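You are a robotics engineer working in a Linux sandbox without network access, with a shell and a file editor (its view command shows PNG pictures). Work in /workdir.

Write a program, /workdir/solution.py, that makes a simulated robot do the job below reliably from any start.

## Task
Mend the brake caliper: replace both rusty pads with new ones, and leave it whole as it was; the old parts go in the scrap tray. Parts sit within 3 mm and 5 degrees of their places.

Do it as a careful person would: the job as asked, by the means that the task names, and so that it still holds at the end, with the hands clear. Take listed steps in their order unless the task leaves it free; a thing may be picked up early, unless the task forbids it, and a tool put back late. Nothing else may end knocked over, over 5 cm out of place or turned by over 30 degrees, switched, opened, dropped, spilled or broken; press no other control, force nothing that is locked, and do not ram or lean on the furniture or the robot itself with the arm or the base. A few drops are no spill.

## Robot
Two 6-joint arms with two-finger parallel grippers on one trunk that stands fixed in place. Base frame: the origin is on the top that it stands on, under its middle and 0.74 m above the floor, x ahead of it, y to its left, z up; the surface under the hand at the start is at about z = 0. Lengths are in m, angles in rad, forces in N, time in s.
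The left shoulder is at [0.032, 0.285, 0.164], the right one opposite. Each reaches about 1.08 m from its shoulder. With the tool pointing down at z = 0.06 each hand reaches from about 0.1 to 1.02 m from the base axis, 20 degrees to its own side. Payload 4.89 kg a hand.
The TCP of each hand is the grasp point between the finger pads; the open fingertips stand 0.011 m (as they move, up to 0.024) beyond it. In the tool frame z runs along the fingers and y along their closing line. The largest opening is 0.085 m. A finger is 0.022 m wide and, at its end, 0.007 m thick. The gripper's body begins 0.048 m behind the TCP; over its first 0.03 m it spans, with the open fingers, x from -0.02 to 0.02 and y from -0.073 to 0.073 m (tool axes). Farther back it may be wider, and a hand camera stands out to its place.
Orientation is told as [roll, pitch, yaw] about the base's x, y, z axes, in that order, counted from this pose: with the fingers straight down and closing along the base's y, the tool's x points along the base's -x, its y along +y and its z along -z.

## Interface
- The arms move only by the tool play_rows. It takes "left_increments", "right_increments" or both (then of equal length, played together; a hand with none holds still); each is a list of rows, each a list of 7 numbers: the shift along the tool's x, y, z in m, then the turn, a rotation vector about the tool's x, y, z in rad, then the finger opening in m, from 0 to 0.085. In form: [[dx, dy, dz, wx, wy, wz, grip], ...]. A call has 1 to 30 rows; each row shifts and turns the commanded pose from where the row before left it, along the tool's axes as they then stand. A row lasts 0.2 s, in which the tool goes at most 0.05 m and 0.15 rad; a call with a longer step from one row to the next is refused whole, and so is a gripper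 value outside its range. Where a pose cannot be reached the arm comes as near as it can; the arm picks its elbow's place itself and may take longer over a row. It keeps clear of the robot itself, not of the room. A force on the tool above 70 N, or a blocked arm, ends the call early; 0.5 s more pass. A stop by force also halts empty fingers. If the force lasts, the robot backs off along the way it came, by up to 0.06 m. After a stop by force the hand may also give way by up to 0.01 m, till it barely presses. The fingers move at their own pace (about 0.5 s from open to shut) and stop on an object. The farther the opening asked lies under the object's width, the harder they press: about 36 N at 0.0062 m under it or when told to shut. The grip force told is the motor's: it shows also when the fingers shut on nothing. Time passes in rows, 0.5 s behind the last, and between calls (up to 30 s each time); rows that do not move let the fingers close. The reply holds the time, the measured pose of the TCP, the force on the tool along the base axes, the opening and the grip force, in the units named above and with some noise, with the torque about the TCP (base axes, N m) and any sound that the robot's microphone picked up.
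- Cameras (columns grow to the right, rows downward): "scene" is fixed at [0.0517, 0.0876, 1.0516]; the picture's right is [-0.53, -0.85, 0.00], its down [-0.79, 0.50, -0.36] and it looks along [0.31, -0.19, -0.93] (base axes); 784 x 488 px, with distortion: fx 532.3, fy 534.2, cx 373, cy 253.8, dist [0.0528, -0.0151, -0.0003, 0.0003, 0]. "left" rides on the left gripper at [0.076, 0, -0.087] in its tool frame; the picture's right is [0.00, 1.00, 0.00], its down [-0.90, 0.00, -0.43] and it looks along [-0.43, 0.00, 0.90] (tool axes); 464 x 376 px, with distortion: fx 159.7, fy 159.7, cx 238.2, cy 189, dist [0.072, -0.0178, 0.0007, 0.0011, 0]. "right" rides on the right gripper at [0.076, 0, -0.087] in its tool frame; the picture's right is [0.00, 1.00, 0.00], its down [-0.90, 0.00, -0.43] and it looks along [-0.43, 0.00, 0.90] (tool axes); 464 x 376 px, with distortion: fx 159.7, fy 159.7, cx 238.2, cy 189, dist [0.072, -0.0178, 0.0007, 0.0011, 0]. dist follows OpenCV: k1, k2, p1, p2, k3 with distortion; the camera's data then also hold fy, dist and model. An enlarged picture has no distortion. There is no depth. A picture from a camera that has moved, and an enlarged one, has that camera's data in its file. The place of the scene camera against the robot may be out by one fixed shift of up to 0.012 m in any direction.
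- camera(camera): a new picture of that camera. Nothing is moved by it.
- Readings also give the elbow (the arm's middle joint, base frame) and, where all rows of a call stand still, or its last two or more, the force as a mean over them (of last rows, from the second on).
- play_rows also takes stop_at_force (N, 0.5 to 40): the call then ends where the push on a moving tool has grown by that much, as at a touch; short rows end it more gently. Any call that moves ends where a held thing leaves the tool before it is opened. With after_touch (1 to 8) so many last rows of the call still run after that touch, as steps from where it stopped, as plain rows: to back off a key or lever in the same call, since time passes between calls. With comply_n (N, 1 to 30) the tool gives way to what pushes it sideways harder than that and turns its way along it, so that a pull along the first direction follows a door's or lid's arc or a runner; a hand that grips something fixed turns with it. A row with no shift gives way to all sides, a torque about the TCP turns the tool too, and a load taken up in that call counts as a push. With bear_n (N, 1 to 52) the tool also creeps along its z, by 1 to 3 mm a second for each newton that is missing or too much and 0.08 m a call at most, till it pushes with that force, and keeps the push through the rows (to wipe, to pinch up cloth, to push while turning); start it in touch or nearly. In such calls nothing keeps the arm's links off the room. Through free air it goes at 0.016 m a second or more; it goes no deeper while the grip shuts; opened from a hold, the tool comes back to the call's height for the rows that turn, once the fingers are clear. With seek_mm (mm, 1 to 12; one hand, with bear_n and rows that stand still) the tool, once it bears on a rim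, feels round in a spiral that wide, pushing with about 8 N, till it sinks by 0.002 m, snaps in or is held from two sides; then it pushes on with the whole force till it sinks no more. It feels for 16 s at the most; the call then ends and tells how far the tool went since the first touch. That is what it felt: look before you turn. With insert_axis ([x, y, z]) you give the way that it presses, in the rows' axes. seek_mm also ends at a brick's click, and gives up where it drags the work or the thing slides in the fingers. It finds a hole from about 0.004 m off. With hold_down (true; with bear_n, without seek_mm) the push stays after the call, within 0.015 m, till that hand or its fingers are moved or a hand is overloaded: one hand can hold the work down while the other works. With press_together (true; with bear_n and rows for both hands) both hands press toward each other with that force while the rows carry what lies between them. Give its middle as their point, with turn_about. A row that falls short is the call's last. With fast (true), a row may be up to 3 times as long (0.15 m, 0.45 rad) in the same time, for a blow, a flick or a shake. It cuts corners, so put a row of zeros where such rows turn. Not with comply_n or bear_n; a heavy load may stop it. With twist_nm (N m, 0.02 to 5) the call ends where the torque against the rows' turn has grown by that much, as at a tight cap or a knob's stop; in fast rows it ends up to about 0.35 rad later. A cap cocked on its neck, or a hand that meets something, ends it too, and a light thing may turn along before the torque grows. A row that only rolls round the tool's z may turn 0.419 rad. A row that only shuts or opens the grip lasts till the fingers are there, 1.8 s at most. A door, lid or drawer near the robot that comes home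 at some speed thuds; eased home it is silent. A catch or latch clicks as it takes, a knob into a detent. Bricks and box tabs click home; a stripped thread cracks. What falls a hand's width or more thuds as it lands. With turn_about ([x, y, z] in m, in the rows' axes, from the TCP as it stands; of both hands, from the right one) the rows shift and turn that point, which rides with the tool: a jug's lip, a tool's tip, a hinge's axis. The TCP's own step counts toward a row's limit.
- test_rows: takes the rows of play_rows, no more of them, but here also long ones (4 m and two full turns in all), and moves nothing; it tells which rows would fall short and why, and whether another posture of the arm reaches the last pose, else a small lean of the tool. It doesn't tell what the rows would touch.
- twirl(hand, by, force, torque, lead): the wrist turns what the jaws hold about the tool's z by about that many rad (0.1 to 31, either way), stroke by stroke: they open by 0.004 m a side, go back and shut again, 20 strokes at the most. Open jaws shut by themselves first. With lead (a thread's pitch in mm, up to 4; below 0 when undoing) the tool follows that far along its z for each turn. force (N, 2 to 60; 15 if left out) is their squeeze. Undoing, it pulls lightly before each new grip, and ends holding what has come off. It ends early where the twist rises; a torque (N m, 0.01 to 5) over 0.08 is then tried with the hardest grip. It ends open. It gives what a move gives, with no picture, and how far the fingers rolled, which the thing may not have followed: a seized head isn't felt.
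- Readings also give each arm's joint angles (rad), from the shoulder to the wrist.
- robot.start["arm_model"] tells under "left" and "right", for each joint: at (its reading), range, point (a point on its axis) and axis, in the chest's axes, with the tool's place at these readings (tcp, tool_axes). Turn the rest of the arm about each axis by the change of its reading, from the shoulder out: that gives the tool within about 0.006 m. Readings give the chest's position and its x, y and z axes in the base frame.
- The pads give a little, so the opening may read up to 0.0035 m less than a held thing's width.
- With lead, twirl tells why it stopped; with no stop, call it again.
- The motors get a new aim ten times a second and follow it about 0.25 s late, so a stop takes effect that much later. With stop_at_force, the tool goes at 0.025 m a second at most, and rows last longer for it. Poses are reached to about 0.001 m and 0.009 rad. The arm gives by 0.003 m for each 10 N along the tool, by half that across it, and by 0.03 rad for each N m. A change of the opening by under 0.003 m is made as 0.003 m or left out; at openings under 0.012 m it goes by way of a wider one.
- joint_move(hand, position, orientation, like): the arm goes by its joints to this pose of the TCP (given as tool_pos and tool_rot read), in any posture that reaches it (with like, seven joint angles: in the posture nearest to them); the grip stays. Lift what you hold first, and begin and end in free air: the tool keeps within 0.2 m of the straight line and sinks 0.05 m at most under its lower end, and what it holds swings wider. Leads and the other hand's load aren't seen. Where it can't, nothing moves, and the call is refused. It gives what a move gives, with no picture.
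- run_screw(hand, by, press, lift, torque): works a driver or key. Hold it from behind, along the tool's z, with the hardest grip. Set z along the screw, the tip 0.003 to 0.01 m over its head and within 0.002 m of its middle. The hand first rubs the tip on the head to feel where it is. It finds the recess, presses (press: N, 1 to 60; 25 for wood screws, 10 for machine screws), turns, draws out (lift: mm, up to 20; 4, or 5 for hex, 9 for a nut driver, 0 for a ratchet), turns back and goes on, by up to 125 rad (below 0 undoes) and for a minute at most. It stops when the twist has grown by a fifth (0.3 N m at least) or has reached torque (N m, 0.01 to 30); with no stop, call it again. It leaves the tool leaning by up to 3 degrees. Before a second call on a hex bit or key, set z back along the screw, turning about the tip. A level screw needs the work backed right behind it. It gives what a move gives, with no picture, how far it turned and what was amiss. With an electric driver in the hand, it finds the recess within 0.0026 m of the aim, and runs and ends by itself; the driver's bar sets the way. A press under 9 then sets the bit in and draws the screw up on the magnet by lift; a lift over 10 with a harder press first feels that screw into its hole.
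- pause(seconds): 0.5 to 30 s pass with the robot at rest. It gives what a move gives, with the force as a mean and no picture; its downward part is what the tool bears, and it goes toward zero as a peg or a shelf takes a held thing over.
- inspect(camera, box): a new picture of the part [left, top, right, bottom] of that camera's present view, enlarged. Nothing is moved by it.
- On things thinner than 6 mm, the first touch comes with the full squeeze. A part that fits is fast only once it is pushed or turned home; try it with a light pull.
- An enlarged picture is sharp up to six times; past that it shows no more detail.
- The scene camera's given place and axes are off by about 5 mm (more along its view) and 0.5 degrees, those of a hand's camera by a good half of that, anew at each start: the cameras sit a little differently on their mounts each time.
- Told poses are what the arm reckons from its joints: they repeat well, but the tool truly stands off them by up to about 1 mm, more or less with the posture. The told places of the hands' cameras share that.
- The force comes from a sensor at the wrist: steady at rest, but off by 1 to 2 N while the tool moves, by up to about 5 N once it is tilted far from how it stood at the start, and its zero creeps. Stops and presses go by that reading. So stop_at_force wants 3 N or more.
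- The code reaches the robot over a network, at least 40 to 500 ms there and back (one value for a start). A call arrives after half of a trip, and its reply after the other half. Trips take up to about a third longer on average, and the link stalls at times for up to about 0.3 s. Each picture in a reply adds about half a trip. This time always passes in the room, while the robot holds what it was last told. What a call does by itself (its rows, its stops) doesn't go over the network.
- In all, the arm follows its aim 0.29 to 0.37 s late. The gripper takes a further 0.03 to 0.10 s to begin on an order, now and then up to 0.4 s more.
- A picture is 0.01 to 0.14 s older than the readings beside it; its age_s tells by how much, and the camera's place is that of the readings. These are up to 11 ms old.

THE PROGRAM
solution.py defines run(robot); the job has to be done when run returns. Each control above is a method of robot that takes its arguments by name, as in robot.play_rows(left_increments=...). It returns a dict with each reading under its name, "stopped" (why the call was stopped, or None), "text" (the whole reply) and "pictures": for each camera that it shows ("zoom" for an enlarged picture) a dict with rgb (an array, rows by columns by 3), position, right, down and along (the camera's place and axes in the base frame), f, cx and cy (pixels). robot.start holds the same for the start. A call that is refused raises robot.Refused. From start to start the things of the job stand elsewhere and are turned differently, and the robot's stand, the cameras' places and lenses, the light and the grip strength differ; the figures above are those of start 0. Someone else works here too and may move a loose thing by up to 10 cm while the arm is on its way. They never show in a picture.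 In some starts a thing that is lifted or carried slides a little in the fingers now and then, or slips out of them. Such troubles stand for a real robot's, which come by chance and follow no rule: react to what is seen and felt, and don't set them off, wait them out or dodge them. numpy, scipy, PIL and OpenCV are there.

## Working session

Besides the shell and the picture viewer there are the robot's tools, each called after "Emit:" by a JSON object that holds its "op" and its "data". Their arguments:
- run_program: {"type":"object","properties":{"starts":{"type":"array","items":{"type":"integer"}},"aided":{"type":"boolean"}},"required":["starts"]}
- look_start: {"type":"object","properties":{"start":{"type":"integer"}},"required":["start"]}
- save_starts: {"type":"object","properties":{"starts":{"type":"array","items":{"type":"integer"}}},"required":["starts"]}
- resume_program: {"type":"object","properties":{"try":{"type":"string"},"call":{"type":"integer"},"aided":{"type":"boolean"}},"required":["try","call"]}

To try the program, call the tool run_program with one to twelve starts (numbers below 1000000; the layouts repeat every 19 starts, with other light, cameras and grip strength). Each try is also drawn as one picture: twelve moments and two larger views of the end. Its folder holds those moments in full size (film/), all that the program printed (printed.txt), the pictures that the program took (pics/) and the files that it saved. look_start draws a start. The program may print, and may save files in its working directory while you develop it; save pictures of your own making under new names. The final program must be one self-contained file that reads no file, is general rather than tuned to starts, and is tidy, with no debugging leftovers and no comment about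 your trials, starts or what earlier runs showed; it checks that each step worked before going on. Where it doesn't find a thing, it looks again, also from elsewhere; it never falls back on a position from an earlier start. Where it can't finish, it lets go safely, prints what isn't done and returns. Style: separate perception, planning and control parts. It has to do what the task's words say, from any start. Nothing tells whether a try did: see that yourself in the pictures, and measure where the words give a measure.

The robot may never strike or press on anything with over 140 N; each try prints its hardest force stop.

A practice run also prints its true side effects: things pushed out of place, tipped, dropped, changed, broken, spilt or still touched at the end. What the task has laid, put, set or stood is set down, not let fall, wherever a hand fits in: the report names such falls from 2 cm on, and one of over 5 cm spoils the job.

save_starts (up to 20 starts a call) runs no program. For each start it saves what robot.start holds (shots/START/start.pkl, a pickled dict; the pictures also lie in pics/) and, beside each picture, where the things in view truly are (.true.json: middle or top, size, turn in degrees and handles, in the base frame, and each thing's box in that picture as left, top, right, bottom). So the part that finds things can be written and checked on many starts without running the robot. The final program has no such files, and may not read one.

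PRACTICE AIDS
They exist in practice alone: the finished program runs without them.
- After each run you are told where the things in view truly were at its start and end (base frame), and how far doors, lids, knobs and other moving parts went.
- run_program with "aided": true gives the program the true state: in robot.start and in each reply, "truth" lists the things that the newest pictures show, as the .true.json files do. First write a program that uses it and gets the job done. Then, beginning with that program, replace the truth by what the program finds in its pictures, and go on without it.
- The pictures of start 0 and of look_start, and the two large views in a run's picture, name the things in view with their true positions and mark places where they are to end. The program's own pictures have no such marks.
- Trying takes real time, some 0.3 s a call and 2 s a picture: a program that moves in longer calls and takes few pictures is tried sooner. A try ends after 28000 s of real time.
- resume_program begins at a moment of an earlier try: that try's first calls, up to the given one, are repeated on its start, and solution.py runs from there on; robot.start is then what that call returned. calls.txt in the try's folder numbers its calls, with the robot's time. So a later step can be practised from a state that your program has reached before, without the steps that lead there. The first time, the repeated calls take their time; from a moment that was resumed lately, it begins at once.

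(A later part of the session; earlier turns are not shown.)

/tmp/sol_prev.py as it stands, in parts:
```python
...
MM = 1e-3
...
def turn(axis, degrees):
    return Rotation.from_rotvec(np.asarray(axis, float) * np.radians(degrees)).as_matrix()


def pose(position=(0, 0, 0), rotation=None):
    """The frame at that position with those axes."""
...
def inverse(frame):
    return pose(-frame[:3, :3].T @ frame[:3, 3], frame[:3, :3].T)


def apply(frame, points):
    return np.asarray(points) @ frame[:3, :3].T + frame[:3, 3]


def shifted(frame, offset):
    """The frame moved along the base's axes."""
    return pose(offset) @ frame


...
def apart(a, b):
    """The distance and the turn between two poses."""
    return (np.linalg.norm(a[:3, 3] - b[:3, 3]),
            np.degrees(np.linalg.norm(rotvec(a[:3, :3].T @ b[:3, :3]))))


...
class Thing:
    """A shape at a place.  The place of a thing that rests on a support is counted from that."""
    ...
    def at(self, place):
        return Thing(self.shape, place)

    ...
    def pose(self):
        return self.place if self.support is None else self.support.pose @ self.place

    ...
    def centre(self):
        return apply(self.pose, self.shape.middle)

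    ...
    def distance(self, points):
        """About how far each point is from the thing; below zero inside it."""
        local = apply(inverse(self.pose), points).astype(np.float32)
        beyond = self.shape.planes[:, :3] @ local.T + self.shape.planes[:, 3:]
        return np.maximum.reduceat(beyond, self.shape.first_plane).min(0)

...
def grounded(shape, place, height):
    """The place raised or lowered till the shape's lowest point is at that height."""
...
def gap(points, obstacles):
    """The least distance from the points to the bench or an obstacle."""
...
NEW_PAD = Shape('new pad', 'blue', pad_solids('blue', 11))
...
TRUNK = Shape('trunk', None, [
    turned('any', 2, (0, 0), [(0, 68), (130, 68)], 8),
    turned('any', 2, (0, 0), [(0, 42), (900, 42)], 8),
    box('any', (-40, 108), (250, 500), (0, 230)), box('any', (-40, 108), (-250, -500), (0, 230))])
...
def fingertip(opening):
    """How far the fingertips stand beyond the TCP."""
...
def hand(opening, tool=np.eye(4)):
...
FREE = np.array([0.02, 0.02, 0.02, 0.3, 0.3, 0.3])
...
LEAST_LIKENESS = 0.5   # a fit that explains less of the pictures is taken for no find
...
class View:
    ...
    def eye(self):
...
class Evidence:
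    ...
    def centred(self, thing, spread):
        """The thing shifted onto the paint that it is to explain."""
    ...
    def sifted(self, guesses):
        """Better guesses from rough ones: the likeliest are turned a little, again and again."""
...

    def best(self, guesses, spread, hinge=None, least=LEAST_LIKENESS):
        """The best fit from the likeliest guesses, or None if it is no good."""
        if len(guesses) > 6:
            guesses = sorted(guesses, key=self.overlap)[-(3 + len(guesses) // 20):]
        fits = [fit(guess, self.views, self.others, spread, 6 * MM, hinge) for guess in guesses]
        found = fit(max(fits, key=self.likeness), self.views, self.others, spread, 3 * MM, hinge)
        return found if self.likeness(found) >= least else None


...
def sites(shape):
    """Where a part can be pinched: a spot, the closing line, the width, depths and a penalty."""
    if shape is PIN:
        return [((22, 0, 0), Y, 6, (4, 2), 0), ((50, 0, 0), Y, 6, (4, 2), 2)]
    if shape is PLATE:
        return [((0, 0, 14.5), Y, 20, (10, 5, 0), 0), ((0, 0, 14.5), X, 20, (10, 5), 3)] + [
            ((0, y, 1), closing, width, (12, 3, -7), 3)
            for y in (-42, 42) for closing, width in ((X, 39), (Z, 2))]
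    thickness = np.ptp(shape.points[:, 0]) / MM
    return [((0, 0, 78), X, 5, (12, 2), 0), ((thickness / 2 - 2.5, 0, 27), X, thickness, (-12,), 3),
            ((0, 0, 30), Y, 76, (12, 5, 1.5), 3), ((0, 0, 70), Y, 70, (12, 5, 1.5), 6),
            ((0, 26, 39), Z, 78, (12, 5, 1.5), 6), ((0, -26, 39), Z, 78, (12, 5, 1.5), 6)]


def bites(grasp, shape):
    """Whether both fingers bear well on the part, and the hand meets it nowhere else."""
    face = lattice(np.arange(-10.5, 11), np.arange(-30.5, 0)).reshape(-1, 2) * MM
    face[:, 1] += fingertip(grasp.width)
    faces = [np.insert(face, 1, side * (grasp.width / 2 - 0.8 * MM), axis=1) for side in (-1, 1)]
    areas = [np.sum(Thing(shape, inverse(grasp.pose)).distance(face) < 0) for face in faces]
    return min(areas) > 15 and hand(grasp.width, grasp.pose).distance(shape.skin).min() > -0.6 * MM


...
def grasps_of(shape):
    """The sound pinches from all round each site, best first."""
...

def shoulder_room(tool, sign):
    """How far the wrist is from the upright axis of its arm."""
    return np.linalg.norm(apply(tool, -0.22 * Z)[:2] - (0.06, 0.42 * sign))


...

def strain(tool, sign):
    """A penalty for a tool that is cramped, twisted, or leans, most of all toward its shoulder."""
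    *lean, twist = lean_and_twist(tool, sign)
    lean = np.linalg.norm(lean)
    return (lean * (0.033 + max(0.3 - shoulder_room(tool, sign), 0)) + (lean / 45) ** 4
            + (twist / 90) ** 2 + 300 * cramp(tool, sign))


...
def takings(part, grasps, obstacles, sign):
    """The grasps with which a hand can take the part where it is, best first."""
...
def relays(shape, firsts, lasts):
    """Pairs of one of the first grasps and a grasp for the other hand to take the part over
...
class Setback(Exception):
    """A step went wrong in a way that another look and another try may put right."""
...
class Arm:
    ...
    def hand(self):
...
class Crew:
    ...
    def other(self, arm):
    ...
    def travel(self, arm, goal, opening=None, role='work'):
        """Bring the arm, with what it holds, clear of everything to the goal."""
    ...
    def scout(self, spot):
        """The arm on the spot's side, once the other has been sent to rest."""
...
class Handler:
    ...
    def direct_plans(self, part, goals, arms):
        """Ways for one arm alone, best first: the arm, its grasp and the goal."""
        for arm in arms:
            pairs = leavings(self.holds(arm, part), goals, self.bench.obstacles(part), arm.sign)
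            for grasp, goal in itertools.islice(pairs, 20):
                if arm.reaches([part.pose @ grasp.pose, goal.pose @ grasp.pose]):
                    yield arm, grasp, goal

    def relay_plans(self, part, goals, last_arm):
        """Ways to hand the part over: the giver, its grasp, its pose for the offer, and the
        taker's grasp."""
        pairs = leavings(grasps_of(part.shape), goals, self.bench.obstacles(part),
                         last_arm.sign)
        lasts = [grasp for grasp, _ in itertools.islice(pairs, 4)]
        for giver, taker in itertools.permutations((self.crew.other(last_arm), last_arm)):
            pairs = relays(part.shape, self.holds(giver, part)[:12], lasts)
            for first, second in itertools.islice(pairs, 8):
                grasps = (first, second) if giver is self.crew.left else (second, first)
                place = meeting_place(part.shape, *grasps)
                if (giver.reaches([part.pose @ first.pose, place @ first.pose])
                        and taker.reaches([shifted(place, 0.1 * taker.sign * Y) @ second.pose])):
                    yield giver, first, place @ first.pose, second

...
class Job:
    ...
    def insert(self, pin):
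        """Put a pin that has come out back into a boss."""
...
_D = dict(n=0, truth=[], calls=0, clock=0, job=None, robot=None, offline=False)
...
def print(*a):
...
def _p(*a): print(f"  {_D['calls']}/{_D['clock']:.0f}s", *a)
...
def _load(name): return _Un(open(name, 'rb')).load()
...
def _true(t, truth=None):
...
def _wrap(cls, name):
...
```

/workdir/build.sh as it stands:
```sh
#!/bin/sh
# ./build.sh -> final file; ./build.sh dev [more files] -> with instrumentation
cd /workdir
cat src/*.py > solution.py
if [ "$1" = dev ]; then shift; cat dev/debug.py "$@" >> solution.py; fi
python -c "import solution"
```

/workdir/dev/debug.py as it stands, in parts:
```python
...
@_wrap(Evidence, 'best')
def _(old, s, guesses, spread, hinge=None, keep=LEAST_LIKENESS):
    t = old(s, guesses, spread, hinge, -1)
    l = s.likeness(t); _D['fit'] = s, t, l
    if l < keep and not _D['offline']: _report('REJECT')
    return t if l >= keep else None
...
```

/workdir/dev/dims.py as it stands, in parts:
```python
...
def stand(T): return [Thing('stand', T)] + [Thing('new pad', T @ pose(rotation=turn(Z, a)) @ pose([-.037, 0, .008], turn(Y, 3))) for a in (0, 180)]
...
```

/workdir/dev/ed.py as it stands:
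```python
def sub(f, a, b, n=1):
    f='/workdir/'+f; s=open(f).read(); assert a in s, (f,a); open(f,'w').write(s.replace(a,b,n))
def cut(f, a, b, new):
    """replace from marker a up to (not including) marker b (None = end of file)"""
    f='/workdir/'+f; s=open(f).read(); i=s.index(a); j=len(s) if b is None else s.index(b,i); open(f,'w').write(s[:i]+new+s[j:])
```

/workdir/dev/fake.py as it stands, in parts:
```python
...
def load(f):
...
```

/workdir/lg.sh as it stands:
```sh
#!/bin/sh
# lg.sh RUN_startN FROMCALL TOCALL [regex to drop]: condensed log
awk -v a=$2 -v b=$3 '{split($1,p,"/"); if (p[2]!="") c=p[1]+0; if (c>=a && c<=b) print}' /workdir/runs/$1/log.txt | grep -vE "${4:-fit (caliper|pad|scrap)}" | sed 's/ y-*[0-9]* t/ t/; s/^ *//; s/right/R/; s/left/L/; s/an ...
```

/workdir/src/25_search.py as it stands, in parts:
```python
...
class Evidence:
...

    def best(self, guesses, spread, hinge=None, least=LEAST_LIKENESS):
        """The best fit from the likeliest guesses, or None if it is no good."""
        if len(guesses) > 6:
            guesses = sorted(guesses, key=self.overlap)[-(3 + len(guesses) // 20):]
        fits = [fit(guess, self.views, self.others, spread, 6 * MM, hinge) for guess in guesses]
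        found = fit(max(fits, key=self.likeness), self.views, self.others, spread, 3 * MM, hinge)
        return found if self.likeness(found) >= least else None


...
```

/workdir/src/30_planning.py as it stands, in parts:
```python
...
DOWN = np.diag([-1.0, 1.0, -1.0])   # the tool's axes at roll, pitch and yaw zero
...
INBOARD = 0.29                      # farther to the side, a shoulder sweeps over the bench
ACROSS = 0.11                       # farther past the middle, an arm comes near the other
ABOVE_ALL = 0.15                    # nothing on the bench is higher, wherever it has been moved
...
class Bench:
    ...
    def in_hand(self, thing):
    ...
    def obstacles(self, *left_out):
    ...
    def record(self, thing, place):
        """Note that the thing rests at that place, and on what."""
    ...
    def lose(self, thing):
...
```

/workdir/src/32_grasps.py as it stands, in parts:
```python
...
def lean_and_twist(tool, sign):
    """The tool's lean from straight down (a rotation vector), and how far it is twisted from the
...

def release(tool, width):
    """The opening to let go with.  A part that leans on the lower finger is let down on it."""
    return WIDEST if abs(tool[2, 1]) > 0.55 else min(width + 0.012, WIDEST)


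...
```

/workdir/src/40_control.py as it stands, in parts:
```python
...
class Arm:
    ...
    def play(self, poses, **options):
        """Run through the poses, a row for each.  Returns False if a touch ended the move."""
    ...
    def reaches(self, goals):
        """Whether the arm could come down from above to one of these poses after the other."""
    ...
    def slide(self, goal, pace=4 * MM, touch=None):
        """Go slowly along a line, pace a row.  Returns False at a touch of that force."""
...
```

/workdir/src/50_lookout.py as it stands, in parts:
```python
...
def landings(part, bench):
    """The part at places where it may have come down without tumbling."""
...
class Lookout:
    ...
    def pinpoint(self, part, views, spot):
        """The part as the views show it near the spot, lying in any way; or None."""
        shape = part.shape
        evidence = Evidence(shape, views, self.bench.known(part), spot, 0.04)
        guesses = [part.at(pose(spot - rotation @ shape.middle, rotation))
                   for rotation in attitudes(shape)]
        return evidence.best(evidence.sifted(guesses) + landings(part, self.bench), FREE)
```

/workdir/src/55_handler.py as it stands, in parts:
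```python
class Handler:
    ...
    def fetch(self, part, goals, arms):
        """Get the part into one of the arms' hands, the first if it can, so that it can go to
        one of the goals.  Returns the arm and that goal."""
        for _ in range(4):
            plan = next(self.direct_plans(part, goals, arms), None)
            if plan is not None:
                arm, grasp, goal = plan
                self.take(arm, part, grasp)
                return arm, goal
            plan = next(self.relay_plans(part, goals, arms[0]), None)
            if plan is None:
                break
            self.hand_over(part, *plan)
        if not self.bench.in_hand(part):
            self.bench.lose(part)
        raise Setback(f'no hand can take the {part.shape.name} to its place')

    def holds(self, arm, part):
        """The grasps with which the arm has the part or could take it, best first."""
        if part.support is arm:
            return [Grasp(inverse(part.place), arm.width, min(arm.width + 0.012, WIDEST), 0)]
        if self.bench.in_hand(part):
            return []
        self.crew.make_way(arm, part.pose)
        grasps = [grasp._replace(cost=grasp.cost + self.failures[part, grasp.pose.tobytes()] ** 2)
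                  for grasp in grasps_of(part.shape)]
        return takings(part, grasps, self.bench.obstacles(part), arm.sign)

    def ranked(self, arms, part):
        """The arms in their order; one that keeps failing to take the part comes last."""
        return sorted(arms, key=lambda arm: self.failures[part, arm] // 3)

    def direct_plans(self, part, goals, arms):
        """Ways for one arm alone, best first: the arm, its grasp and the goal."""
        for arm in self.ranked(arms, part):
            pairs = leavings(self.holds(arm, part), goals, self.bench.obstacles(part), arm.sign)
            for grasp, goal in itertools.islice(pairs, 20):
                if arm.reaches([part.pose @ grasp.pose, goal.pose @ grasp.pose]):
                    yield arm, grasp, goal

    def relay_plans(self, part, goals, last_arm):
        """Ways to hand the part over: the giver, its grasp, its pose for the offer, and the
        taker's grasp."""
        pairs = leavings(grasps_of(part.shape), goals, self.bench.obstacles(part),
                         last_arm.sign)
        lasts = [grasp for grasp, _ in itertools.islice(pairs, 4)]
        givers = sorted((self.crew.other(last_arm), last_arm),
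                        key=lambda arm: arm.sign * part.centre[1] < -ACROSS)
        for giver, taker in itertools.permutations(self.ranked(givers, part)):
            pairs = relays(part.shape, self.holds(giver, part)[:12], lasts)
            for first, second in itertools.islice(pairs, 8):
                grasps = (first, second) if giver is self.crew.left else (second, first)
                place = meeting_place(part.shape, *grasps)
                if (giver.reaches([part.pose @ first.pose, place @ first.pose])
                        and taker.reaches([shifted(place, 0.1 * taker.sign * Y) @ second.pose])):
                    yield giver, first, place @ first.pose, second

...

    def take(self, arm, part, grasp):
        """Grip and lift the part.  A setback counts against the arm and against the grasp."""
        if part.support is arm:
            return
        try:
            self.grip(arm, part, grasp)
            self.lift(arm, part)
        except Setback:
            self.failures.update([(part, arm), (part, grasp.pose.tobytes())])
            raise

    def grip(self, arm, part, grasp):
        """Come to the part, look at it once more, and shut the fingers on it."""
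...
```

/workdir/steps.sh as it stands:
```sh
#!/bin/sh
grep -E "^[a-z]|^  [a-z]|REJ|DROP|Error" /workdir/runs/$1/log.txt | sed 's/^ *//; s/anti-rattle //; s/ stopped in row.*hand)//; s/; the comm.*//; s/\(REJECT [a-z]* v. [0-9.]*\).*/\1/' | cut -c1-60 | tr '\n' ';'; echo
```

Emit:
{"op": "run_program", "data": {"starts": [602,600,609,603,605], "aided": true}}

```text
start 602: the program ran to its end; ended at 1270 s after 627 calls; force stops 0; side effects: none; picture: runs/043_start602/film.png
truly, at the start (base frame, m): new blue pad middle [0.308, -0.295, 0.054], turned -113.0 degrees; new blue pad middle [0.254, -0.272, 0.054], turned 67.0 degrees; anti-rattle plate middle [0.33, -0.06, 0.123], turned -90.0 degrees; retaining pin middle [0.324, -0.034, 0.119], turned -90.0 degrees; retaining pin middle [0.324, -0.086, 0.119], turned -90.0 degrees; rusty pad middle [0.353, -0.06, 0.096], turned -90.0 degrees; rusty pad middle [0.307, -0.06, 0.096], turned 90.0 degrees; scrap tray inside top [0.315, 0.195, 0.004], turned -90.0 degrees; leaflet middle [0.556, -0.068, 0.133], turned -87.0 degrees; four-piston caliper middle [0.33, -0.06, 0.065], turned -90.0 degrees; scrap tray middle [0.315, 0.195, 0.014], turned -90.0 degrees
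truly, at the end (base frame, m): new blue pad middle [0.324, -0.156, 0.056], turned -91.0 degrees; new blue pad middle [0.31, -0.061, 0.096], turned 89.0 degrees; anti-rattle plate middle [0.139, 0.07, 0.011], turned 0.0 degrees; retaining pin middle [0.247, -0.033, 0.118], turned -91.0 degrees; retaining pin middle [0.244, -0.085, 0.115], turned -91.0 degrees; rusty pad middle [0.285, 0.227, 0.008], turned 0.0 degrees; rusty pad middle [0.347, 0.162, 0.008], turned -180.0 degrees; scrap tray inside top [0.315, 0.195, 0.004], turned -90.0 degrees; leaflet middle [0.556, -0.068, 0.133], turned -87.0 degrees
the new pad does not go in | the new pad does not go in | the new pad does not go in | dropped | the fingers did not get hold of the new pad | The job could not be finished and checked.

start 600: the program ran to its end; ended at 1303 s after 653 calls; force stops 0; side effects: none; picture: runs/043_start600/film.png
truly, at the start (base frame, m): new blue pad middle [0.348, -0.238, 0.054], turned -62.0 degrees; new blue pad middle [0.296, -0.265, 0.054], turned 118.0 degrees; anti-rattle plate middle [0.33, -0.01, 0.123], turned -90.0 degrees; retaining pin middle [0.324, 0.016, 0.119], turned -90.0 degrees; retaining pin middle [0.324, -0.036, 0.119], turned -90.0 degrees; rusty pad middle [0.353, -0.01, 0.096], turned -90.0 degrees; rusty pad middle [0.307, -0.01, 0.096], turned 90.0 degrees; scrap tray inside top [0.315, 0.245, 0.004], turned -90.0 degrees; leaflet middle [0.583, -0.031, 0.133], turned -91.0 degrees; firing order chart middle [0.911, -0.01, 0.133], turned 90.0 degrees; four-piston caliper middle [0.33, -0.01, 0.065], turned -90.0 degrees; scrap tray middle [0.315, 0.245, 0.014], turned -90.0 degrees; pad stand middle [0.322, -0.252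, 0.017], turned -62.0 degrees
truly, at the end (base frame, m): new blue pad middle [0.349, -0.009, 0.096], turned -90.0 degrees; new blue pad middle [0.313, -0.008, 0.096], turned 90.0 degrees; anti-rattle plate middle [0.331, -0.009, 0.123], turned -90.0 degrees; retaining pin middle [0.325, 0.017, 0.12], turned -90.0 degrees; retaining pin middle [0.325, -0.035, 0.12], turned -90.0 degrees; rusty pad middle [0.349, 0.287, 0.012], turned 0.0 degrees; rusty pad middle [0.283, 0.217, 0.008], turned 180.0 degrees; scrap tray inside top [0.315, 0.245, 0.004], turned -90.0 degrees; leaflet middle [0.583, -0.031, 0.133], turned -91.0 degrees
the right arm stopped in row 21 (right hand): the held thing | the new pad does not go in | the new pad does not go in | the new pad does not go in | dropped | The caliper is mended.

start 609: the program ran to its end; ended at 1571 s after 775 calls; force stops 0; side effects: none; picture: runs/043_start609/film.png
truly, at the start (base frame, m): new blue pad middle [0.304, -0.315, 0.054], turned -73.0 degrees; new blue pad middle [0.249, -0.332, 0.054], turned 107.0 degrees; anti-rattle plate middle [0.33, -0.06, 0.123], turned -90.0 degrees; retaining pin middle [0.324, -0.034, 0.119], turned -90.0 degrees; retaining pin middle [0.324, -0.086, 0.119], turned -90.0 degrees; rusty pad middle [0.353, -0.06, 0.096], turned -90.0 degrees; rusty pad middle [0.307, -0.06, 0.096], turned 90.0 degrees; scrap tray inside top [0.315, 0.195, 0.004], turned -90.0 degrees; leaflet middle [0.559, 0.016, 0.133], turned -100.0 degrees; four-piston caliper middle [0.33, -0.06, 0.065], turned -90.0 degrees; scrap tray middle [0.315, 0.195, 0.014], turned -90.0 degrees; pad stand middle [0.277, -0.324, 0.017], turned -73.0 degrees; firing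 order chart middle [0.911, -0.06, 0.133], turned 90.0 degrees
truly, at the end (base frame, m): new blue pad middle [0.349, -0.06, 0.096], turned -90.0 degrees; new blue pad middle [0.313, -0.061, 0.096], turned 90.0 degrees; anti-rattle plate middle [0.33, -0.061, 0.123], turned -90.0 degrees; retaining pin middle [0.325, -0.035, 0.119], turned -90.0 degrees; retaining pin middle [0.325, -0.087, 0.12], turned -90.0 degrees; rusty pad middle [0.285, 0.227, 0.008], turned 0.0 degrees; rusty pad middle [0.348, 0.161, 0.008], turned -180.0 degrees; scrap tray inside top [0.315, 0.195, 0.004], turned -90.0 degrees; leaflet middle [0.559, 0.016, 0.133], turned -100.0 degrees
the right arm stopped in row 6 (right hand): the held thing  | the new pad does not go in | the new pad does not go in | the new pad does not go in | dropped | The caliper is mended.

start 603: the program ran to its end; ended at 1594 s after 700 calls; force stops 0; side effects: none; picture: runs/043_start603/film.png
truly, at the start (base frame, m): new blue pad middle [0.381, -0.176, 0.054], turned -85.0 degrees; new blue pad middle [0.323, -0.181, 0.054], turned 95.0 degrees; anti-rattle plate middle [0.38, 0.04, 0.123], turned -90.0 degrees; retaining pin middle [0.374, 0.066, 0.119], turned -90.0 degrees; retaining pin middle [0.374, 0.014, 0.119], turned -90.0 degrees; rusty pad middle [0.403, 0.04, 0.096], turned -90.0 degrees; rusty pad middle [0.357, 0.04, 0.096], turned 90.0 degrees; scrap tray inside top [0.365, 0.295, 0.004], turned -90.0 degrees; leaflet middle [0.614, -0.029, 0.133], turned -80.0 degrees; pad stand middle [0.352, -0.178, 0.017], turned -85.0 degrees; scrap tray middle [0.365, 0.295, 0.014], turned -90.0 degrees; four-piston caliper middle [0.38, 0.04, 0.065], turned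 -90.0 degrees
truly, at the end (base frame, m): new blue pad middle [0.399, 0.041, 0.096], turned -90.0 degrees; new blue pad middle [0.363, 0.04, 0.096], turned 90.0 degrees; anti-rattle plate middle [0.381, 0.041, 0.123], turned -90.0 degrees; retaining pin middle [0.375, 0.067, 0.12], turned -90.0 degrees; retaining pin middle [0.375, 0.015, 0.12], turned -90.0 degrees; rusty pad middle [0.396, 0.261, 0.012], turned 0.0 degrees; rusty pad middle [0.365, 0.337, 0.008], turned -180.0 degrees; scrap tray inside top [0.365, 0.295, 0.004], turned -90.0 degrees; leaflet middle [0.614, -0.029, 0.133], turned -80.0 degrees; scrap tray middle [0.365, 0.295, 0.014], turned -90.0 degrees; pad stand middle [0.349, -0.212, 0.017], turned -86.0 degrees
the new pad does not go in | the new pad does not go in | the new pad does not go in | dropped | no hand can take the new pad to its place | The caliper is mended.

start 605: the program ran to its end; ended at 1563 s after 675 calls; force stops 0; side effects: none; picture: runs/043_start605/film.png
truly, at the start (base frame, m): new blue pad middle [0.281, -0.298, 0.054], turned -64.0 degrees; new blue pad middle [0.229, -0.323, 0.054], turned 116.0 degrees; anti-rattle plate middle [0.28, -0.06, 0.123], turned -90.0 degrees; retaining pin middle [0.274, -0.034, 0.119], turned -90.0 degrees; retaining pin middle [0.274, -0.086, 0.119], turned -90.0 degrees; rusty pad middle [0.303, -0.06, 0.096], turned -90.0 degrees; rusty pad middle [0.257, -0.06, 0.096], turned 90.0 degrees; scrap tray inside top [0.265, 0.195, 0.004], turned -90.0 degrees; leaflet middle [0.545, -0.095, 0.133], turned -93.0 degrees; four-piston caliper middle [0.28, -0.06, 0.065], turned -90.0 degrees; firing order chart middle [0.861, -0.06, 0.133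], turned 90.0 degrees; pad stand middle [0.255, -0.311, 0.017], turned -64.0 degrees; scrap tray middle [0.265, 0.195, 0.014], turned -90.0 degrees
truly, at the end (base frame, m): new blue pad middle [0.299, -0.059, 0.096], turned -90.0 degrees; new blue pad middle [0.263, -0.059, 0.096], turned 90.0 degrees; anti-rattle plate middle [0.281, -0.059, 0.123], turned -90.0 degrees; retaining pin middle [0.275, -0.034, 0.12], turned -90.0 degrees; retaining pin middle [0.275, -0.086, 0.12], turned -90.0 degrees; rusty pad middle [0.298, 0.226, 0.01], turned 0.0 degrees; rusty pad middle [0.237, 0.167, 0.008], turned 180.0 degrees; scrap tray inside top [0.265, 0.195, 0.004], turned -90.0 degrees; leaflet middle [0.545, -0.095, 0.133], turned -93.0 degrees
the new pad does not go in | the fingers did not get hold of the new pad | the new pad does not go in | the left arm stopped in row 6 (left hand): the held thing le | dropped | The caliper is mended.
```

```bash
cd /workdir && cat > st.sh <<'E'
#!/bin/sh
./steps.sh $1 | sed 's/.*survey: caliper;//; s/the robot refused: row [0-9]* steps farther than a row can; noth/REFUSED/g; s/there is no clear way for the/NOWAY/g; s/seat: new pad/S/g; s/find: new pad/F/g; s/the new pad does not go in/NOGO/g; s/no hand can take the new pad to its place/NOHAND/g; s/the fingers did not get hold of the/MISS/g; s/the \(left\|right\) arm: the held thing left the tool/SLIP/g; s/[0-9]*\/[0-9]*s //g; s/\(DROP [a-z ]*\)0\.[0-9]*;dropped/\1/g' | cut -c1-900
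E
chmod +x st.sh; for s in 602 600 609 603 605; do echo "== $s"; ./st.sh 043_start$s; done; ./lg.sh 043_start602 400 500 | head -30; ls runs/043_start602/film
```

```text
== 602
draw: pin;draw: pin;draw: pin;lay aside: plate;scrap: rusty pad;scrap: rusty pad;S;DROP flipped belief;NOGO;S;NOGO;S;NOGO;F;S;S;DROP new pad ;F;S;MISS new pad;S;the left arm did not get where it was sent;S;the left arm did not get where it was sent;S;the left arm did not get where it was sent;S;the left arm did not get where it was sent;S;the robot refused: it found no way there; nothing moved;the left arm did not get where it was sent;S;the robot refused: it found no way there; nothing moved;the left arm did not get where it was sent;S;the left arm did not get where it was sent;S;the left arm did not get where it was sent;S;the robot refused: it found no way there; nothing moved;the left arm did not get where it was sent;S;the left arm did not get where it was sent;
== 600
draw: pin;draw: pin;lay aside: plate;SLIP;find: plate;scrap: rusty pad;scrap: rusty pad;S;DROP flipped belief;NOGO;S;NOGO;S;NOGO;F;S;S;DROP new pad ;F;S;seat: plate;push home: pin;push home: pin;review: caliper;
== 609
draw: pin;draw: pin;SLIP;draw: pin;draw: pin;draw: pin;lay aside: plate;scrap: rusty pad;scrap: rusty pad;S;DROP flipped belief;NOGO;S;NOGO;S;NOGO;F;S;S;DROP new pad ;F;S;REJECT new v2 0.39;seat: plate;push home: pin;push home: pin;the pin has not gone home;push home: pin;review: caliper;
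== 603
draw: pin;draw: pin;lay aside: plate;scrap: rusty pad;scrap: rusty pad;S;DROP flipped belief;NOGO;S;NOGO;S;NOGO;F;S;S;DROP new pad ;F;S;NOHAND;F;S;NOHAND;F;S;NOHAND;F;S;NOHAND;F;S;NOHAND;F;S;NOHAND;F;S;seat: plate;push home: pin;push home: pin;review: caliper;
== 605
draw: pin;draw: pin;lay aside: plate;scrap: rusty pad;scrap: rusty pad;S;DROP flipped belief;NOGO;S;MISS new pad;S;NOGO;F;S;SLIP;F;S;S;DROP new pad ;F;S;seat: plate;push home: pin;push home: pin;review: caliper;
405/898s fit new v2 0.89/0.98 [-21.5 0.2 153.4] [0.3 0.1 0.2] err [-0.3 -1.1 0.4] t0
413/926s touch L [306.2 -60.8 141] F [0.2 -0.4 1.2]
414/928s L jaws 17>16.7 0N [-24.3 1.2 140] [-0.1 0.3 -90.1] F [0.1 0.4 1.3]
417/932s fit new v2 0.89/0.96 [-22.5 -1.5 50.7] [0 0 0.2] err [1.6 -1 0.7] t2
seat: new pad
424/951s fit new v2 0.87/0.90 [-14.4 -237.9 8.7] [-4.1 0.8 157.1] err [0.1 -0.3 0.4] t3
431/965s R jaws 0>4.9 28N [-19 -236 98.9] [-0.8 -2.7 66.7] F [0.8 -0.2 0.5]
433/972s DROP new pad 0.6587430079698998
dropped
435/976s R jaws 0>0.0 23N [7.7 -81.2 247.7] [-0.2 -1.3 81.8] F [0.6 -0.5 0.1]
find: new pad
443/993s fit new v3 0.74/0.60 [-7.5 -93.2 86.5] [-0.3 161.7 -5.5] err [4.9 -0.8 -14.9] t18
seat: new pad
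445/1002s test R row 4: the arm would meet the robot's body; short by 0.012 m
446/1002s test R row 4: the arm would meet the robot's body; short by 0.012 m
447/1002s test R row 4: the arm would meet the robot's body; short by 0.041 m
448/1002s test R row 4: the arm would meet the robot's body; short by 0.041 m
449/1002s test R row 4: the arm would meet the robot's body; short by 0.041 m
450/1002s test R row 4: the arm would meet the robot's body; short by 0.041 m
451/1002s test R row 4: the arm would meet the robot's body; short by 0.041 m
452/1002s test R row 4: the arm would meet the robot's body; short by 0.041 m
461/1024s fit new v2 0.74/0.73 [-7.4 -92.9 89.4] [1.6 161.8 -5.8] err [5 0.1 -11.9] t18
468/1038s L jaws 0>4.9 27N [-13.6 -110.8 93.8] [26.1 -17.4 -86.2] F [0.5 -0.7 4.2]
469/1040s L jaws 30>30.0 0N [-14.8 -110.4 92.8] [26.1 -17.4 -86.2] F [-1.3 -0.7 0.8]
the fingers did not get hold of the new pad
seat: new pad
473/1052s test R row 4: the arm would meet the robot's body; short by 0.01 m 
474/1052s test R row 4: the arm would meet the robot's body; short by 0.01 m 
475/1052s test R row 4: the arm would meet the robot's body; short by 0.045 m
476/1052s test R row 4: the arm would meet the robot's body; short by 0.045 m
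00_0s.png
01_41s.png
02_96s.png
03_144s.png
04_207s.png
05_291s.png
06_462s.png
07_632s.png
08_778s.png
09_911s.png
10_1130s.png
11_1270s.png
```

```bash
cd /workdir && ./lg.sh 043_start602 481 530 'fit caliper|test|via' | head -14; python -c "
import cv2,glob,numpy as np
a=cv2.imread(sorted(glob.glob('runs/043_start602/fit_443*'))[-1])
import re
f=[x for x in sorted(glob.glob('runs/043_start603/fit_*')) if cv2.imread(x).shape[1]==1200]
print(f[1:3])
b=cv2.imread(f[1])
cv2.imwrite('/tmp/o.png',np.vstack([a,b]))"; grep -n "DROP new" runs/043_start603/log.txt; ./lg.sh 043_start603 380 520 'fit (caliper|scrap)|test|via|^seat|^find|no hand' | head -24
```

```text
485/1066s FLY from [598.2 290.8 380.5] [0 -0.5 0 -31.3]
485/1066s FLY at [256.4 -157.6 197.1] [24.3 -15.8 0 -31.5]
485/1066s FLY [1.2 0.5 0 1.3 1.5 2 -0.3] clock: 1065.8 L_tool_pos: [0.2564, -0.1576, 0.1971] left_tool_rot: [0.318, 0.4, -1.4
the L arm did not get where it was sent
seat: new pad
499/1088s FLY from [600.2 290.5 379.4] [0.2 -0.3 0 -31.5]
499/1088s FLY at [256.3 -158.4 199.7] [24 -15.6 0 136.7]
499/1088s FLY [1.2 0.5 0 1.3 1.5 2 2.7] clock: 1087.9 L_tool_pos: [0.2563, -0.1584, 0.1997] left_tool_rot: [-0.225, -0.45, 1.
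the L arm did not get where it was sent
seat: new pad
513/1109s FLY from [599.4 289.8 380] [0 -0.1 0 90.2]
513/1109s FLY at [250 -205.5 184.9] [54.9 -12 0 -22.9]
513/1109s FLY [1.2 1.1 0 0.4 0.6 2 0.1] clock: 1108.9 L_tool_pos: [0.25, -0.2055, 0.1849] left_tool_rot: [0.553, 0.857, -1.10
the L arm did not get where it was sent
['runs/043_start603/fit_406_047.jpg', 'runs/043_start603/fit_415_048.jpg']
123:  395/884s DROP new pad 0.31471970342088573
380/852s fit new v2 0.92/1.00 [-23.4 -0.4 50] [0 0 0.3] err [0.4 1.6 0] t1
386/864s fit pad v2 0.94/0.96 [-28.3 -218.6 0] [0 0 4.8] err [-0.4 0.5 0] t0
386/864s fit new v2 0.83/0.90 [8.3 -215.9 9.3] [4.6 0.2 -175.1] err [-0.6 0.4 0.9] t3
393/878s R jaws 0>4.8 19N [3.2 -216.7 99.6] [0.2 -3 94.7] F [1.2 0 0.7]
395/884s DROP new pad 0.31471970342088573
396/886s SOUND thud
dropped
397/888s R jaws 0>0.0 17N [9 -148.9 242.8] [0.2 -1.8 93.6] F [0.8 -0.2 0]
406/909s fit new v3 0.90/0.95 [-13.2 -160.8 15.3] [-100 42.7 99.8] err [0.2 -0.5 0.7] t89
415/934s fit new v3 0.90/0.97 [-13.1 -161 14.8] [-99.4 41.3 99.8] err [0.2 -0.6 0.9] t89
424/959s fit new v3 0.90/0.96 [-13.1 -160.8 14.9] [-99.9 42.4 99.8] err [0.3 -0.4 0.5] t89
433/984s fit new v3 0.90/0.97 [-13 -161 14.6] [-99.4 41.2 99.7] err [0.3 -0.6 0.7] t89
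442/1010s fit new v3 0.90/0.97 [-13.1 -161 14.8] [-99.4 41.3 99.7] err [0.3 -0.6 0.9] t89
451/1035s fit new v3 0.90/0.95 [-13.1 -160.9 15] [-100 42.3 99.6] err [0.3 -0.5 0.5] t89
460/1060s fit new v3 0.90/0.95 [-13.2 -160.8 15.2] [-100 42.6 99.7] err [0.2 -0.4 0.7] t89
479/1089s fit new v2 0.88/0.88 [-12.4 -161 14.5] [-100.1 42.5 99.7] err [1 -0.7 -0.1] t89
484/1100s L jaws 0>76.0 21N [-33.3 -139 26.4] [0.2 0 -46.6] F [-0.8 0.1 0.1]
491/1122s fit new v2 0.81/0.80 [-104.4 -64.9 291.5] [-80.3 100.4 13.2] err [-0.2 -0.5 0.3] t128
498/1137s R jaws 0>16.0 21N [-91.4 -77.2 295.4] [45.1 0.4 0.2] F [1.8 0.8 -0.9]
499/1138s L jaws 85>85.1 0N [-88.1 -37.6 281.5] [-45 0.3 -120.1] F [1.7 0.5 0.2]
508/1162s fit new v2 0.87/0.92 [-85.9 -86.2 260.5] [-90.1 -0.3 0.3] err [0.5 0 0.4] t90
515/1176s L jaws 0>4.8 20N [-86.4 2.8 266.2] [-60 -0.2 -89.4] F [3.5 1.9 0.8]
516/1178s R jaws 28>27.5 0N [-80.7 -90.2 277.1] [60 0.5 90.5] F [1.6 1.8 -1.4]
```

View /tmp/o.png

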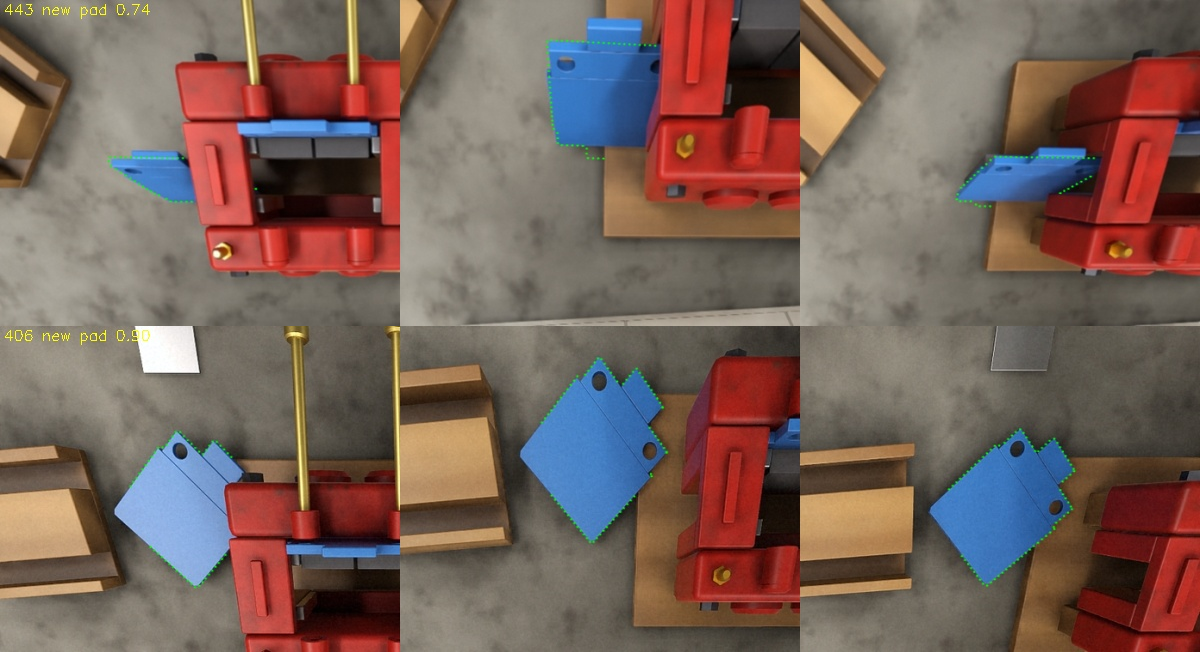

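```bash
cd /workdir && cp solution.py /tmp/sol_prev.py && PYTHONPATH=dev:$PYTHONPATH python - <<'E'
from ed import *
cut('src/55_handler.py', "    def ranked(self", "    def direct_plans(self", "")
sub('src/55_handler.py', "for arm in self.ranked(arms, part):", "for arm in arms:")
cut('src/55_handler.py', "        givers = sorted(", "            pairs = relays(", "        for giver, taker in itertools.permutations((self.crew.other(last_arm), last_arm)):\n")
cut('src/55_handler.py', "        grasps = [grasp._replace(cost=grasp.cost + self.failures", "        return takings(", '''        grasps = [grasp._replace(cost=grasp.cost + 2.5 * self.failures[part, arm]
                                 + self.failures[part, grasp.pose.tobytes()] ** 2)
                  for grasp in grasps_of(part.shape)]
''')
sub('src/55_handler.py', '''        if not self.bench.in_hand(part):
            self.bench.lose(part)
        raise Setback(f'no hand''', '''        self.failures.clear()
        if not self.bench.in_hand(part):
            self.bench.lose(part)
        raise Setback(f'no hand''')
sub('src/55_handler.py', '''            self.failures.update([(part, arm), (part, grasp.pose.tobytes())])
            raise
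''', '''            self.failures.update([(part, arm), (part, grasp.pose.tobytes())])
            raise
        self.failures.clear()
''')
sub('src/30_planning.py', "ACROSS = 0.11                       # farther past the middle, an arm comes near the other", "ACROSS = 0.125                      # farther past the middle, a wrist comes near the other arm")
cut('src/32_grasps.py', "def shoulder_room(", "def strain(", '''def wrist(tool):
    return apply(tool, -0.22 * Z)


def shoulder_room(tool, sign):
    """How far the wrist is from the upright axis of its arm."""
    return np.linalg.norm(wrist(tool)[:2] - (0.06, 0.42 * sign))


def cramp(tool, sign):
    """How much room the wrist lacks by its own shoulder and by the other arm, and the hand by
    the trunk."""
    by_trunk = Thing(TRUNK, pose()).distance(apply(tool, hand(0.03).shape.points)).min()
    lacks = (0.225 - shoulder_room(tool, sign), -sign * wrist(tool)[1] - ACROSS, 0.02 - by_trunk)
    return np.maximum(lacks, 0).sum()


''')
cut('src/32_grasps.py', "    return [((0, 0, 78), X, 5", "def bites(", '''    faces = [((0, 0, 78), X, 5, (12, 2), 0),
             ((thickness / 2 - 2.5, 0, 27), X, thickness, (-12,), 3)]
    edges = [((0, 0, 30), Y, 76, 3), ((0, 0, 52), Y, 76, 5), ((0, 0, 7), Y, 76, 7),
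             ((0, 0, 70), Y, 70, 6), ((0, 26, 39), Z, 78, 6), ((0, -26, 39), Z, 78, 6)]
    return faces + [(*edge, (12, 5, 1.5), cost) for *edge, cost in edges]


''')
sub('src/50_lookout.py', '''        return evidence.best(evidence.sifted(guesses) + landings(part, self.bench), FREE)
''', '''        rough = evidence.best(evidence.sifted(guesses) + landings(part, self.bench), FREE, least=0)
        return evidence.best([rough, *evidence.twins(rough)], FREE)
''')
sub('src/25_search.py', '''    def best(self''', '''    def twins(self, thing):
        """The thing after those quarter and half turns that leave it looking most the same."""
        frame = thing.pose @ pose(thing.shape.middle)
        turns = [frame @ pose(rotation=rotation) @ inverse(frame)
                 for rotation in Rotation.create_group('O').as_matrix()]
        return sorted((self.centred(thing.at(each @ thing.pose), FREE) for each in turns),
                      key=self.overlap)[-5:]

    def best(self''')
E
awk 'length>100{print FILENAME": "FNR}' src/*.py; ./build.sh dev
cat > dev/reg_pin.py <<'E'
import glob, sys, numpy as np, solution as S, time
sys.path.insert(0,'/tmp'); import sol_prev as O
from solution import *
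P=S._print
for M in (S,O): M._D['offline']=True; M._D['robot']=object()
n=0
for f in sorted(glob.glob('runs/*/case_*pinpoint.pkl'))[::-1]:
    o=[]
    for M in (O,S):
        try: look,thing,views,a,truth=M._load(f); look.pinpoint(thing,views,*a)
        except Exception as e: break
        o.append(M._D['fit'][1:])
    if len(o)<2: continue
    n+=1; d=np.linalg.norm(o[0][0].centre-o[1][0].centre)*1e3; r=apart(o[0][0].pose,o[1][0].pose)[1]
    if d>1.5 or (r>4 and thing.shape.name.endswith('pad')):
        e=[np.linalg.norm(S._true(t,truth)[1]['centre']-t.centre)*1e3 if truth and S._true(t,truth)[1] else -1 for t,_ in o]
        P(f[5:27],thing.shape.name,f'{d:.1f}mm {r:.0f}deg {o[0][1]:.2f}->{o[1][1]:.2f} err {e[0]:.1f}->{e[1]:.1f}',flush=True)
P(n)
E
timeout 570 python dev/reg_pin.py
```

```text
0
```

```bash
cd /workdir && python dev/plan_sweep.py 0 500 | sed 's/the new pad to its plac//; s/there is no clear way for the/NOWAY/g'
```

```text
602 [ 119. -198.    8.] cal [330. -60.] stand [ 283. -284.] 1 ['NOWAY left arm'] lr
600 [195. -48.   8.] cal [330. -10.] stand [ 321. -251.] 9 ['no hand can take '] 
602 [ 176. -314.    8.] cal [330. -60.] stand [ 283. -284.] 9 ['no hand can take '] 
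602 [197.   8.   8.] cal [330. -60.] stand [ 283. -284.] 9 ['no hand can take '] 
603 [ 201. -360.    8.] cal [381.  40.] stand [ 353. -179.] 9 ['no hand can take '] 
602 [198. -93.   8.] cal [330. -60.] stand [ 283. -284.] 9 ['no hand can take '] 
603 [242.  17.   8.] cal [381.  40.] stand [ 353. -179.] 9 ['no hand can take '] 
602 [178. -72.   8.] cal [330. -60.] stand [ 283. -284.] 9 ['no hand can take '] 
602 [ 174. -350.    8.] cal [330. -60.] stand [ 283. -284.] 9 ['no hand can take '] 
602 [118. -70.   8.] cal [330. -60.] stand [ 283. -284.] 5 ['NOWAY left arm'] l
609 [148. -33.   8.] cal [330. -61.] stand [ 277. -320.] 9 ['no hand can take '] 
602 [142. 167.   8.] cal [330. -60.] stand [ 283. -284.] 1 ['NOWAY left arm'] l
603 [ 218. -377.    8.] cal [381.  40.] stand [ 353. -179.] 9 ['no hand can take '] 
602 [134. -60.   8.] cal [330. -60.] stand [ 283. -284.] 9 ['no hand can take '] 
603 [ 105. -193.    8.] cal [381.  40.] stand [ 353. -179.] 1 ['NOWAY right arm'] r
602 [174. -87.   8.] cal [330. -60.] stand [ 283. -284.] 9 ['no hand can take '] 
602 [ 190. -105.    8.] cal [330. -60.] stand [ 283. -284.] 9 ['no hand can take '] 
603 [ 173. -388.    8.] cal [381.  40.] stand [ 353. -179.] 9 ['no hand can take '] 
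602 [ 217. -382.    8.] cal [330. -60.] stand [ 283. -284.] 9 ['no hand can take '] 
602 [ 118. -166.    8.] cal [330. -60.] stand [ 283. -284.] 1 ['NOWAY left arm'] lrl
600 [184. -43.   8.] cal [330. -10.] stand [ 321. -251.] 9 ['no hand can take '] 
603 [ 215. -346.    8.] cal [381.  40.] stand [ 353. -179.] 9 ['no hand can take '] 
602 [159. -53.   8.] cal [330. -60.] stand [ 283. -284.] 9 ['no hand can take '] 
Counter({0: 249, 9: 18, 1: 4, 5: 1})
```

```bash
cd /workdir && PYTHONPATH=dev:$PYTHONPATH python - <<'E'
from ed import *
sub('dev/debug.py', "hinge=None, keep=LEAST_LIKENESS):\n", "hinge=None, least=LEAST_LIKENESS):\n    keep = least\n")
sub('src/32_grasps.py', '''def release(tool, width):''', '''def draggings(part, obstacles, sign):
    """Ways to drag a part that lies flat to where a hand can well take it: the tool's pose with
    the shut fingers on the part, and the shift."""
    def has_room(points, start, end, margin):
        return all(gap(points + stage, obstacles) > margin for stage in np.linspace(start, end, 9))

    skin = apply(part.pose, part.shape.skin)
    top = np.r_[part.centre[:2], skin[:, 2].max()]
    if top[2] > 0.035:
        return
    ways = [turn(Z, yaw) @ X for yaw in range(0, 360, 30)]
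    leans = [np.eye(3)] + [turn(way, lean) for way in ways for lean in (25, 48)]
    tools = [pose(top, lean @ turn(Z, yaw) @ DOWN) @ pose(-(fingertip(0) + 4 * MM) * Z)
             for lean in leans for yaw in range(0, 360, 45)]
    tools = sorted((tool for tool in tools if strain(tool, sign) < 12),
                   key=lambda tool: strain(tool, sign))
    for shift in (length * way for length in (0.04, 0.08, 0.12) for way in ways):
        there = part.at(shifted(part.pose, shift))
        if (has_room(skin, shift / 8, shift, -3 * MM)
                and len(takings(there, grasps_of(part.shape), obstacles, sign)) > 8):
            for tool in tools:
                fingers, back = apply(tool, hand(0).shape.skin), -ABOVE_ALL * tool[:3, 2]
                legs = itertools.pairwise((back, np.zeros(3), shift, shift + back))
                if all(has_room(fingers, *leg, 4 * MM) for leg in legs):
                    yield tool, shift


def release(tool, width):''')
sub('src/55_handler.py', '''            self.bench.lose(part)
        raise Setback(f'no hand can take the {part.shape.name} to its place')
''', '''            self.bench.lose(part)
            self.drag_out(part)
        raise Setback(f'no hand could take the {part.shape.name} to its place')
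''')
sub('src/55_handler.py', '''    def take(self, arm''', '''    def drag_out(self, part):
        """Bear on a hemmed-in part with the fingertips, and drag it into the open."""
        arm, away = self.crew.scout(part.centre), pose(-ABOVE_ALL * Z)
        for tool, shift in itertools.islice(draggings(part, self.bench.obstacles(), arm.sign), 10):
            if arm.reaches([tool, shifted(tool, shift)]):
                self.crew.travel(arm, tool @ away, 0.0)
                if (arm.slide(tool @ pose(-0.015 * Z), touch=5)
                        and not arm.slide(shifted(tool, -0.02 * Z), 1.5 * MM, touch=4)):
                    arm.slide(shifted(arm.aim, -3 * MM * Z), MM)
                    arm.slide(shifted(arm.aim, shift), touch=25)
                arm.slide(arm.aim @ away, 0.01)
                return

    def take(self, arm''')
E
awk 'length>100{print FILENAME": "FNR}' src/*.py; ./build.sh dev; python --version
cat > dev/drag_sweep.py <<'E'
import sys,time,pickle; sys.path.insert(0,'dev')
from fake import *
rng=np.random.default_rng(3); t0=time.time(); n=0; out=[]
jobs={f:load(f'runs/041_start{f}.pkl') for f in ['600/state_168','603/state_163','609/state_179','602/state_189']}
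while time.time()-t0<300:
    f=rng.choice(list(jobs)); b=jobs[f].bench; pad=b.new_pads[0]
    place=grounded(NEW_PAD,pose((rng.uniform(.1,b.caliper.pose[0,3]+.1),rng.uniform(-.4,.2),0),turn(Z,rng.uniform(0,360))@turn(Y,rng.choice([-90,90])))@pose(-NEW_PAD.middle),0)
    if min(o.distance(apply(place,NEW_PAD.skin)).min() for o in b.obstacles(pad))<0.002: continue
    b.record(pad,place); n+=1; obs=b.obstacles(pad)
    if any(takings(pad,grasps_of(NEW_PAD),obs,s) for s in (-1,1)): continue
    sign=1 if pad.centre[1]>.02 else -1; t1=time.time()
    d=next(draggings(pad,obs,sign),None); d2=d or next(draggings(pad,obs,-sign),None)
    out.append((d is not None,d2 is not None,time.time()-t1))
    if d is None or len(out)<6: P(f[:3],(pad.centre[:2]*1e3).round(), 'none' if d is None else (lean_and_twist(d[0],sign).round(),(d[1]*1e3).round()), d2 is not None, round(time.time()-t1,1))
P(n,len(out),np.mean(out,0))
E
python dev/drag_sweep.py
```

```text
Python 3.13.15
600 [ 164. -272.] (array([  0.,  25.,  -0., -10.]), array([ 60., 104.,   0.])) True 2.2
603 [231.  82.] (array([-22.,  12.,   0.,  10.]), array([-40.,  69.,   0.])) True 3.6
600 [153. -49.] none False 7.6
600 [ 188. -316.] (array([-12.,  22.,   0., -10.]), array([  0., 120.,   0.])) True 2.3
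609 [120.  -9.] (array([ -22.,   12.,    0., -100.]), array([40.,  0.,  0.])) True 1.2
609 [ 187. -114.] none False 8.5
609 [ 157. -310.] none False 1.7
609 [143. -16.] none False 10.1
609 [189. -60.] none False 7.8
609 [ 161. -396.] none False 2.2
602 [190. -78.] none False 9.5
602 [109. -42.] none False 10.7
600 [180. -58.] none False 5.3
609 [157. -62.] none False 14.7
600 [ 170. -297.] none False 3.2
602 [ 174. -372.] none False 2.5
609 [191. -58.] none False 6.7
600 [199. -45.] none False 7.0
480 40 [0.65       0.65       4.26207984]
```

```bash
cd /workdir && timeout 570 python dev/reg_pin.py
```

```text
043_start602/case_443_ new pad 15.2mm 177deg 0.74->0.93 err 15.7->0.8
038_start509/case_197_ rusty pad 1.6mm 1deg 0.54->0.54 err -1.0->-1.0
```

```bash
cd /workdir && sed -i 's/for lean in (25, 48)\]/for lean in (25, 45, 60)]/' src/32_grasps.py && ./build.sh dev && sed -i 's/t0<300/t0<240/; s/ or len(out)<6//' dev/drag_sweep.py && python dev/drag_sweep.py
cat > dev/x_pen.py <<'E'
# drop each new pad low beside the drawn pins / by the shoulder
_PEN = [(-0.15, -0.09, 0), None]
@_wrap(Handler, 'take')
def _(old, s, arm, part, grasp):
    from_stand = part.support is s.bench.stand
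    old(s, arm, part, grasp)
    if from_stand and _PEN:
        where = _PEN.pop(0); cal = s.bench.caliper.pose
        if where: place = pose(apply(cal, (-0.14, 0.02, 0)), turn(Z, -90) @ turn(Y, 62))
        else:
            y = -0.33 if s.bench.stand.distance(np.array([[0.17, -0.33, 0.01]]))[0] > 0.06 else -0.16
            place = pose((0.17, y - 0.04, 0), turn(Z, 90) @ turn(Y, 60))
        opts = [grounded(NEW_PAD, place @ pose(rotation=turn(Z, f)), 0.003) @ inverse(part.place) for f in (0, 180)]
        tool = min(opts, key=lambda t: strain(t, arm.sign))
        s.crew.travel(arm, tool @ pose(-0.16 * Z)); arm.slide(tool, touch=5)
        _p('DROP penned'); arm.gripping = False; arm.opening = 0.022; arm.play([arm.aim] * 4)
        s.bench.lose(part); arm.slide(arm.aim @ pose(-0.16 * Z))
        raise Setback('dropped')
E
./build.sh dev dev/x_pen.py
```

```text
600 [153. -49.] none False 8.5
609 [ 187. -114.] none False 8.2
609 [ 157. -310.] none False 1.6
609 [143. -16.] none False 9.9
609 [189. -60.] none False 8.2
609 [ 161. -396.] none False 2.2
602 [190. -78.] none False 9.3
602 [109. -42.] none False 11.0
600 [180. -58.] none False 5.4
609 [157. -62.] none False 15.8
401 31 [0.67741935 0.67741935 4.29199141]
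```

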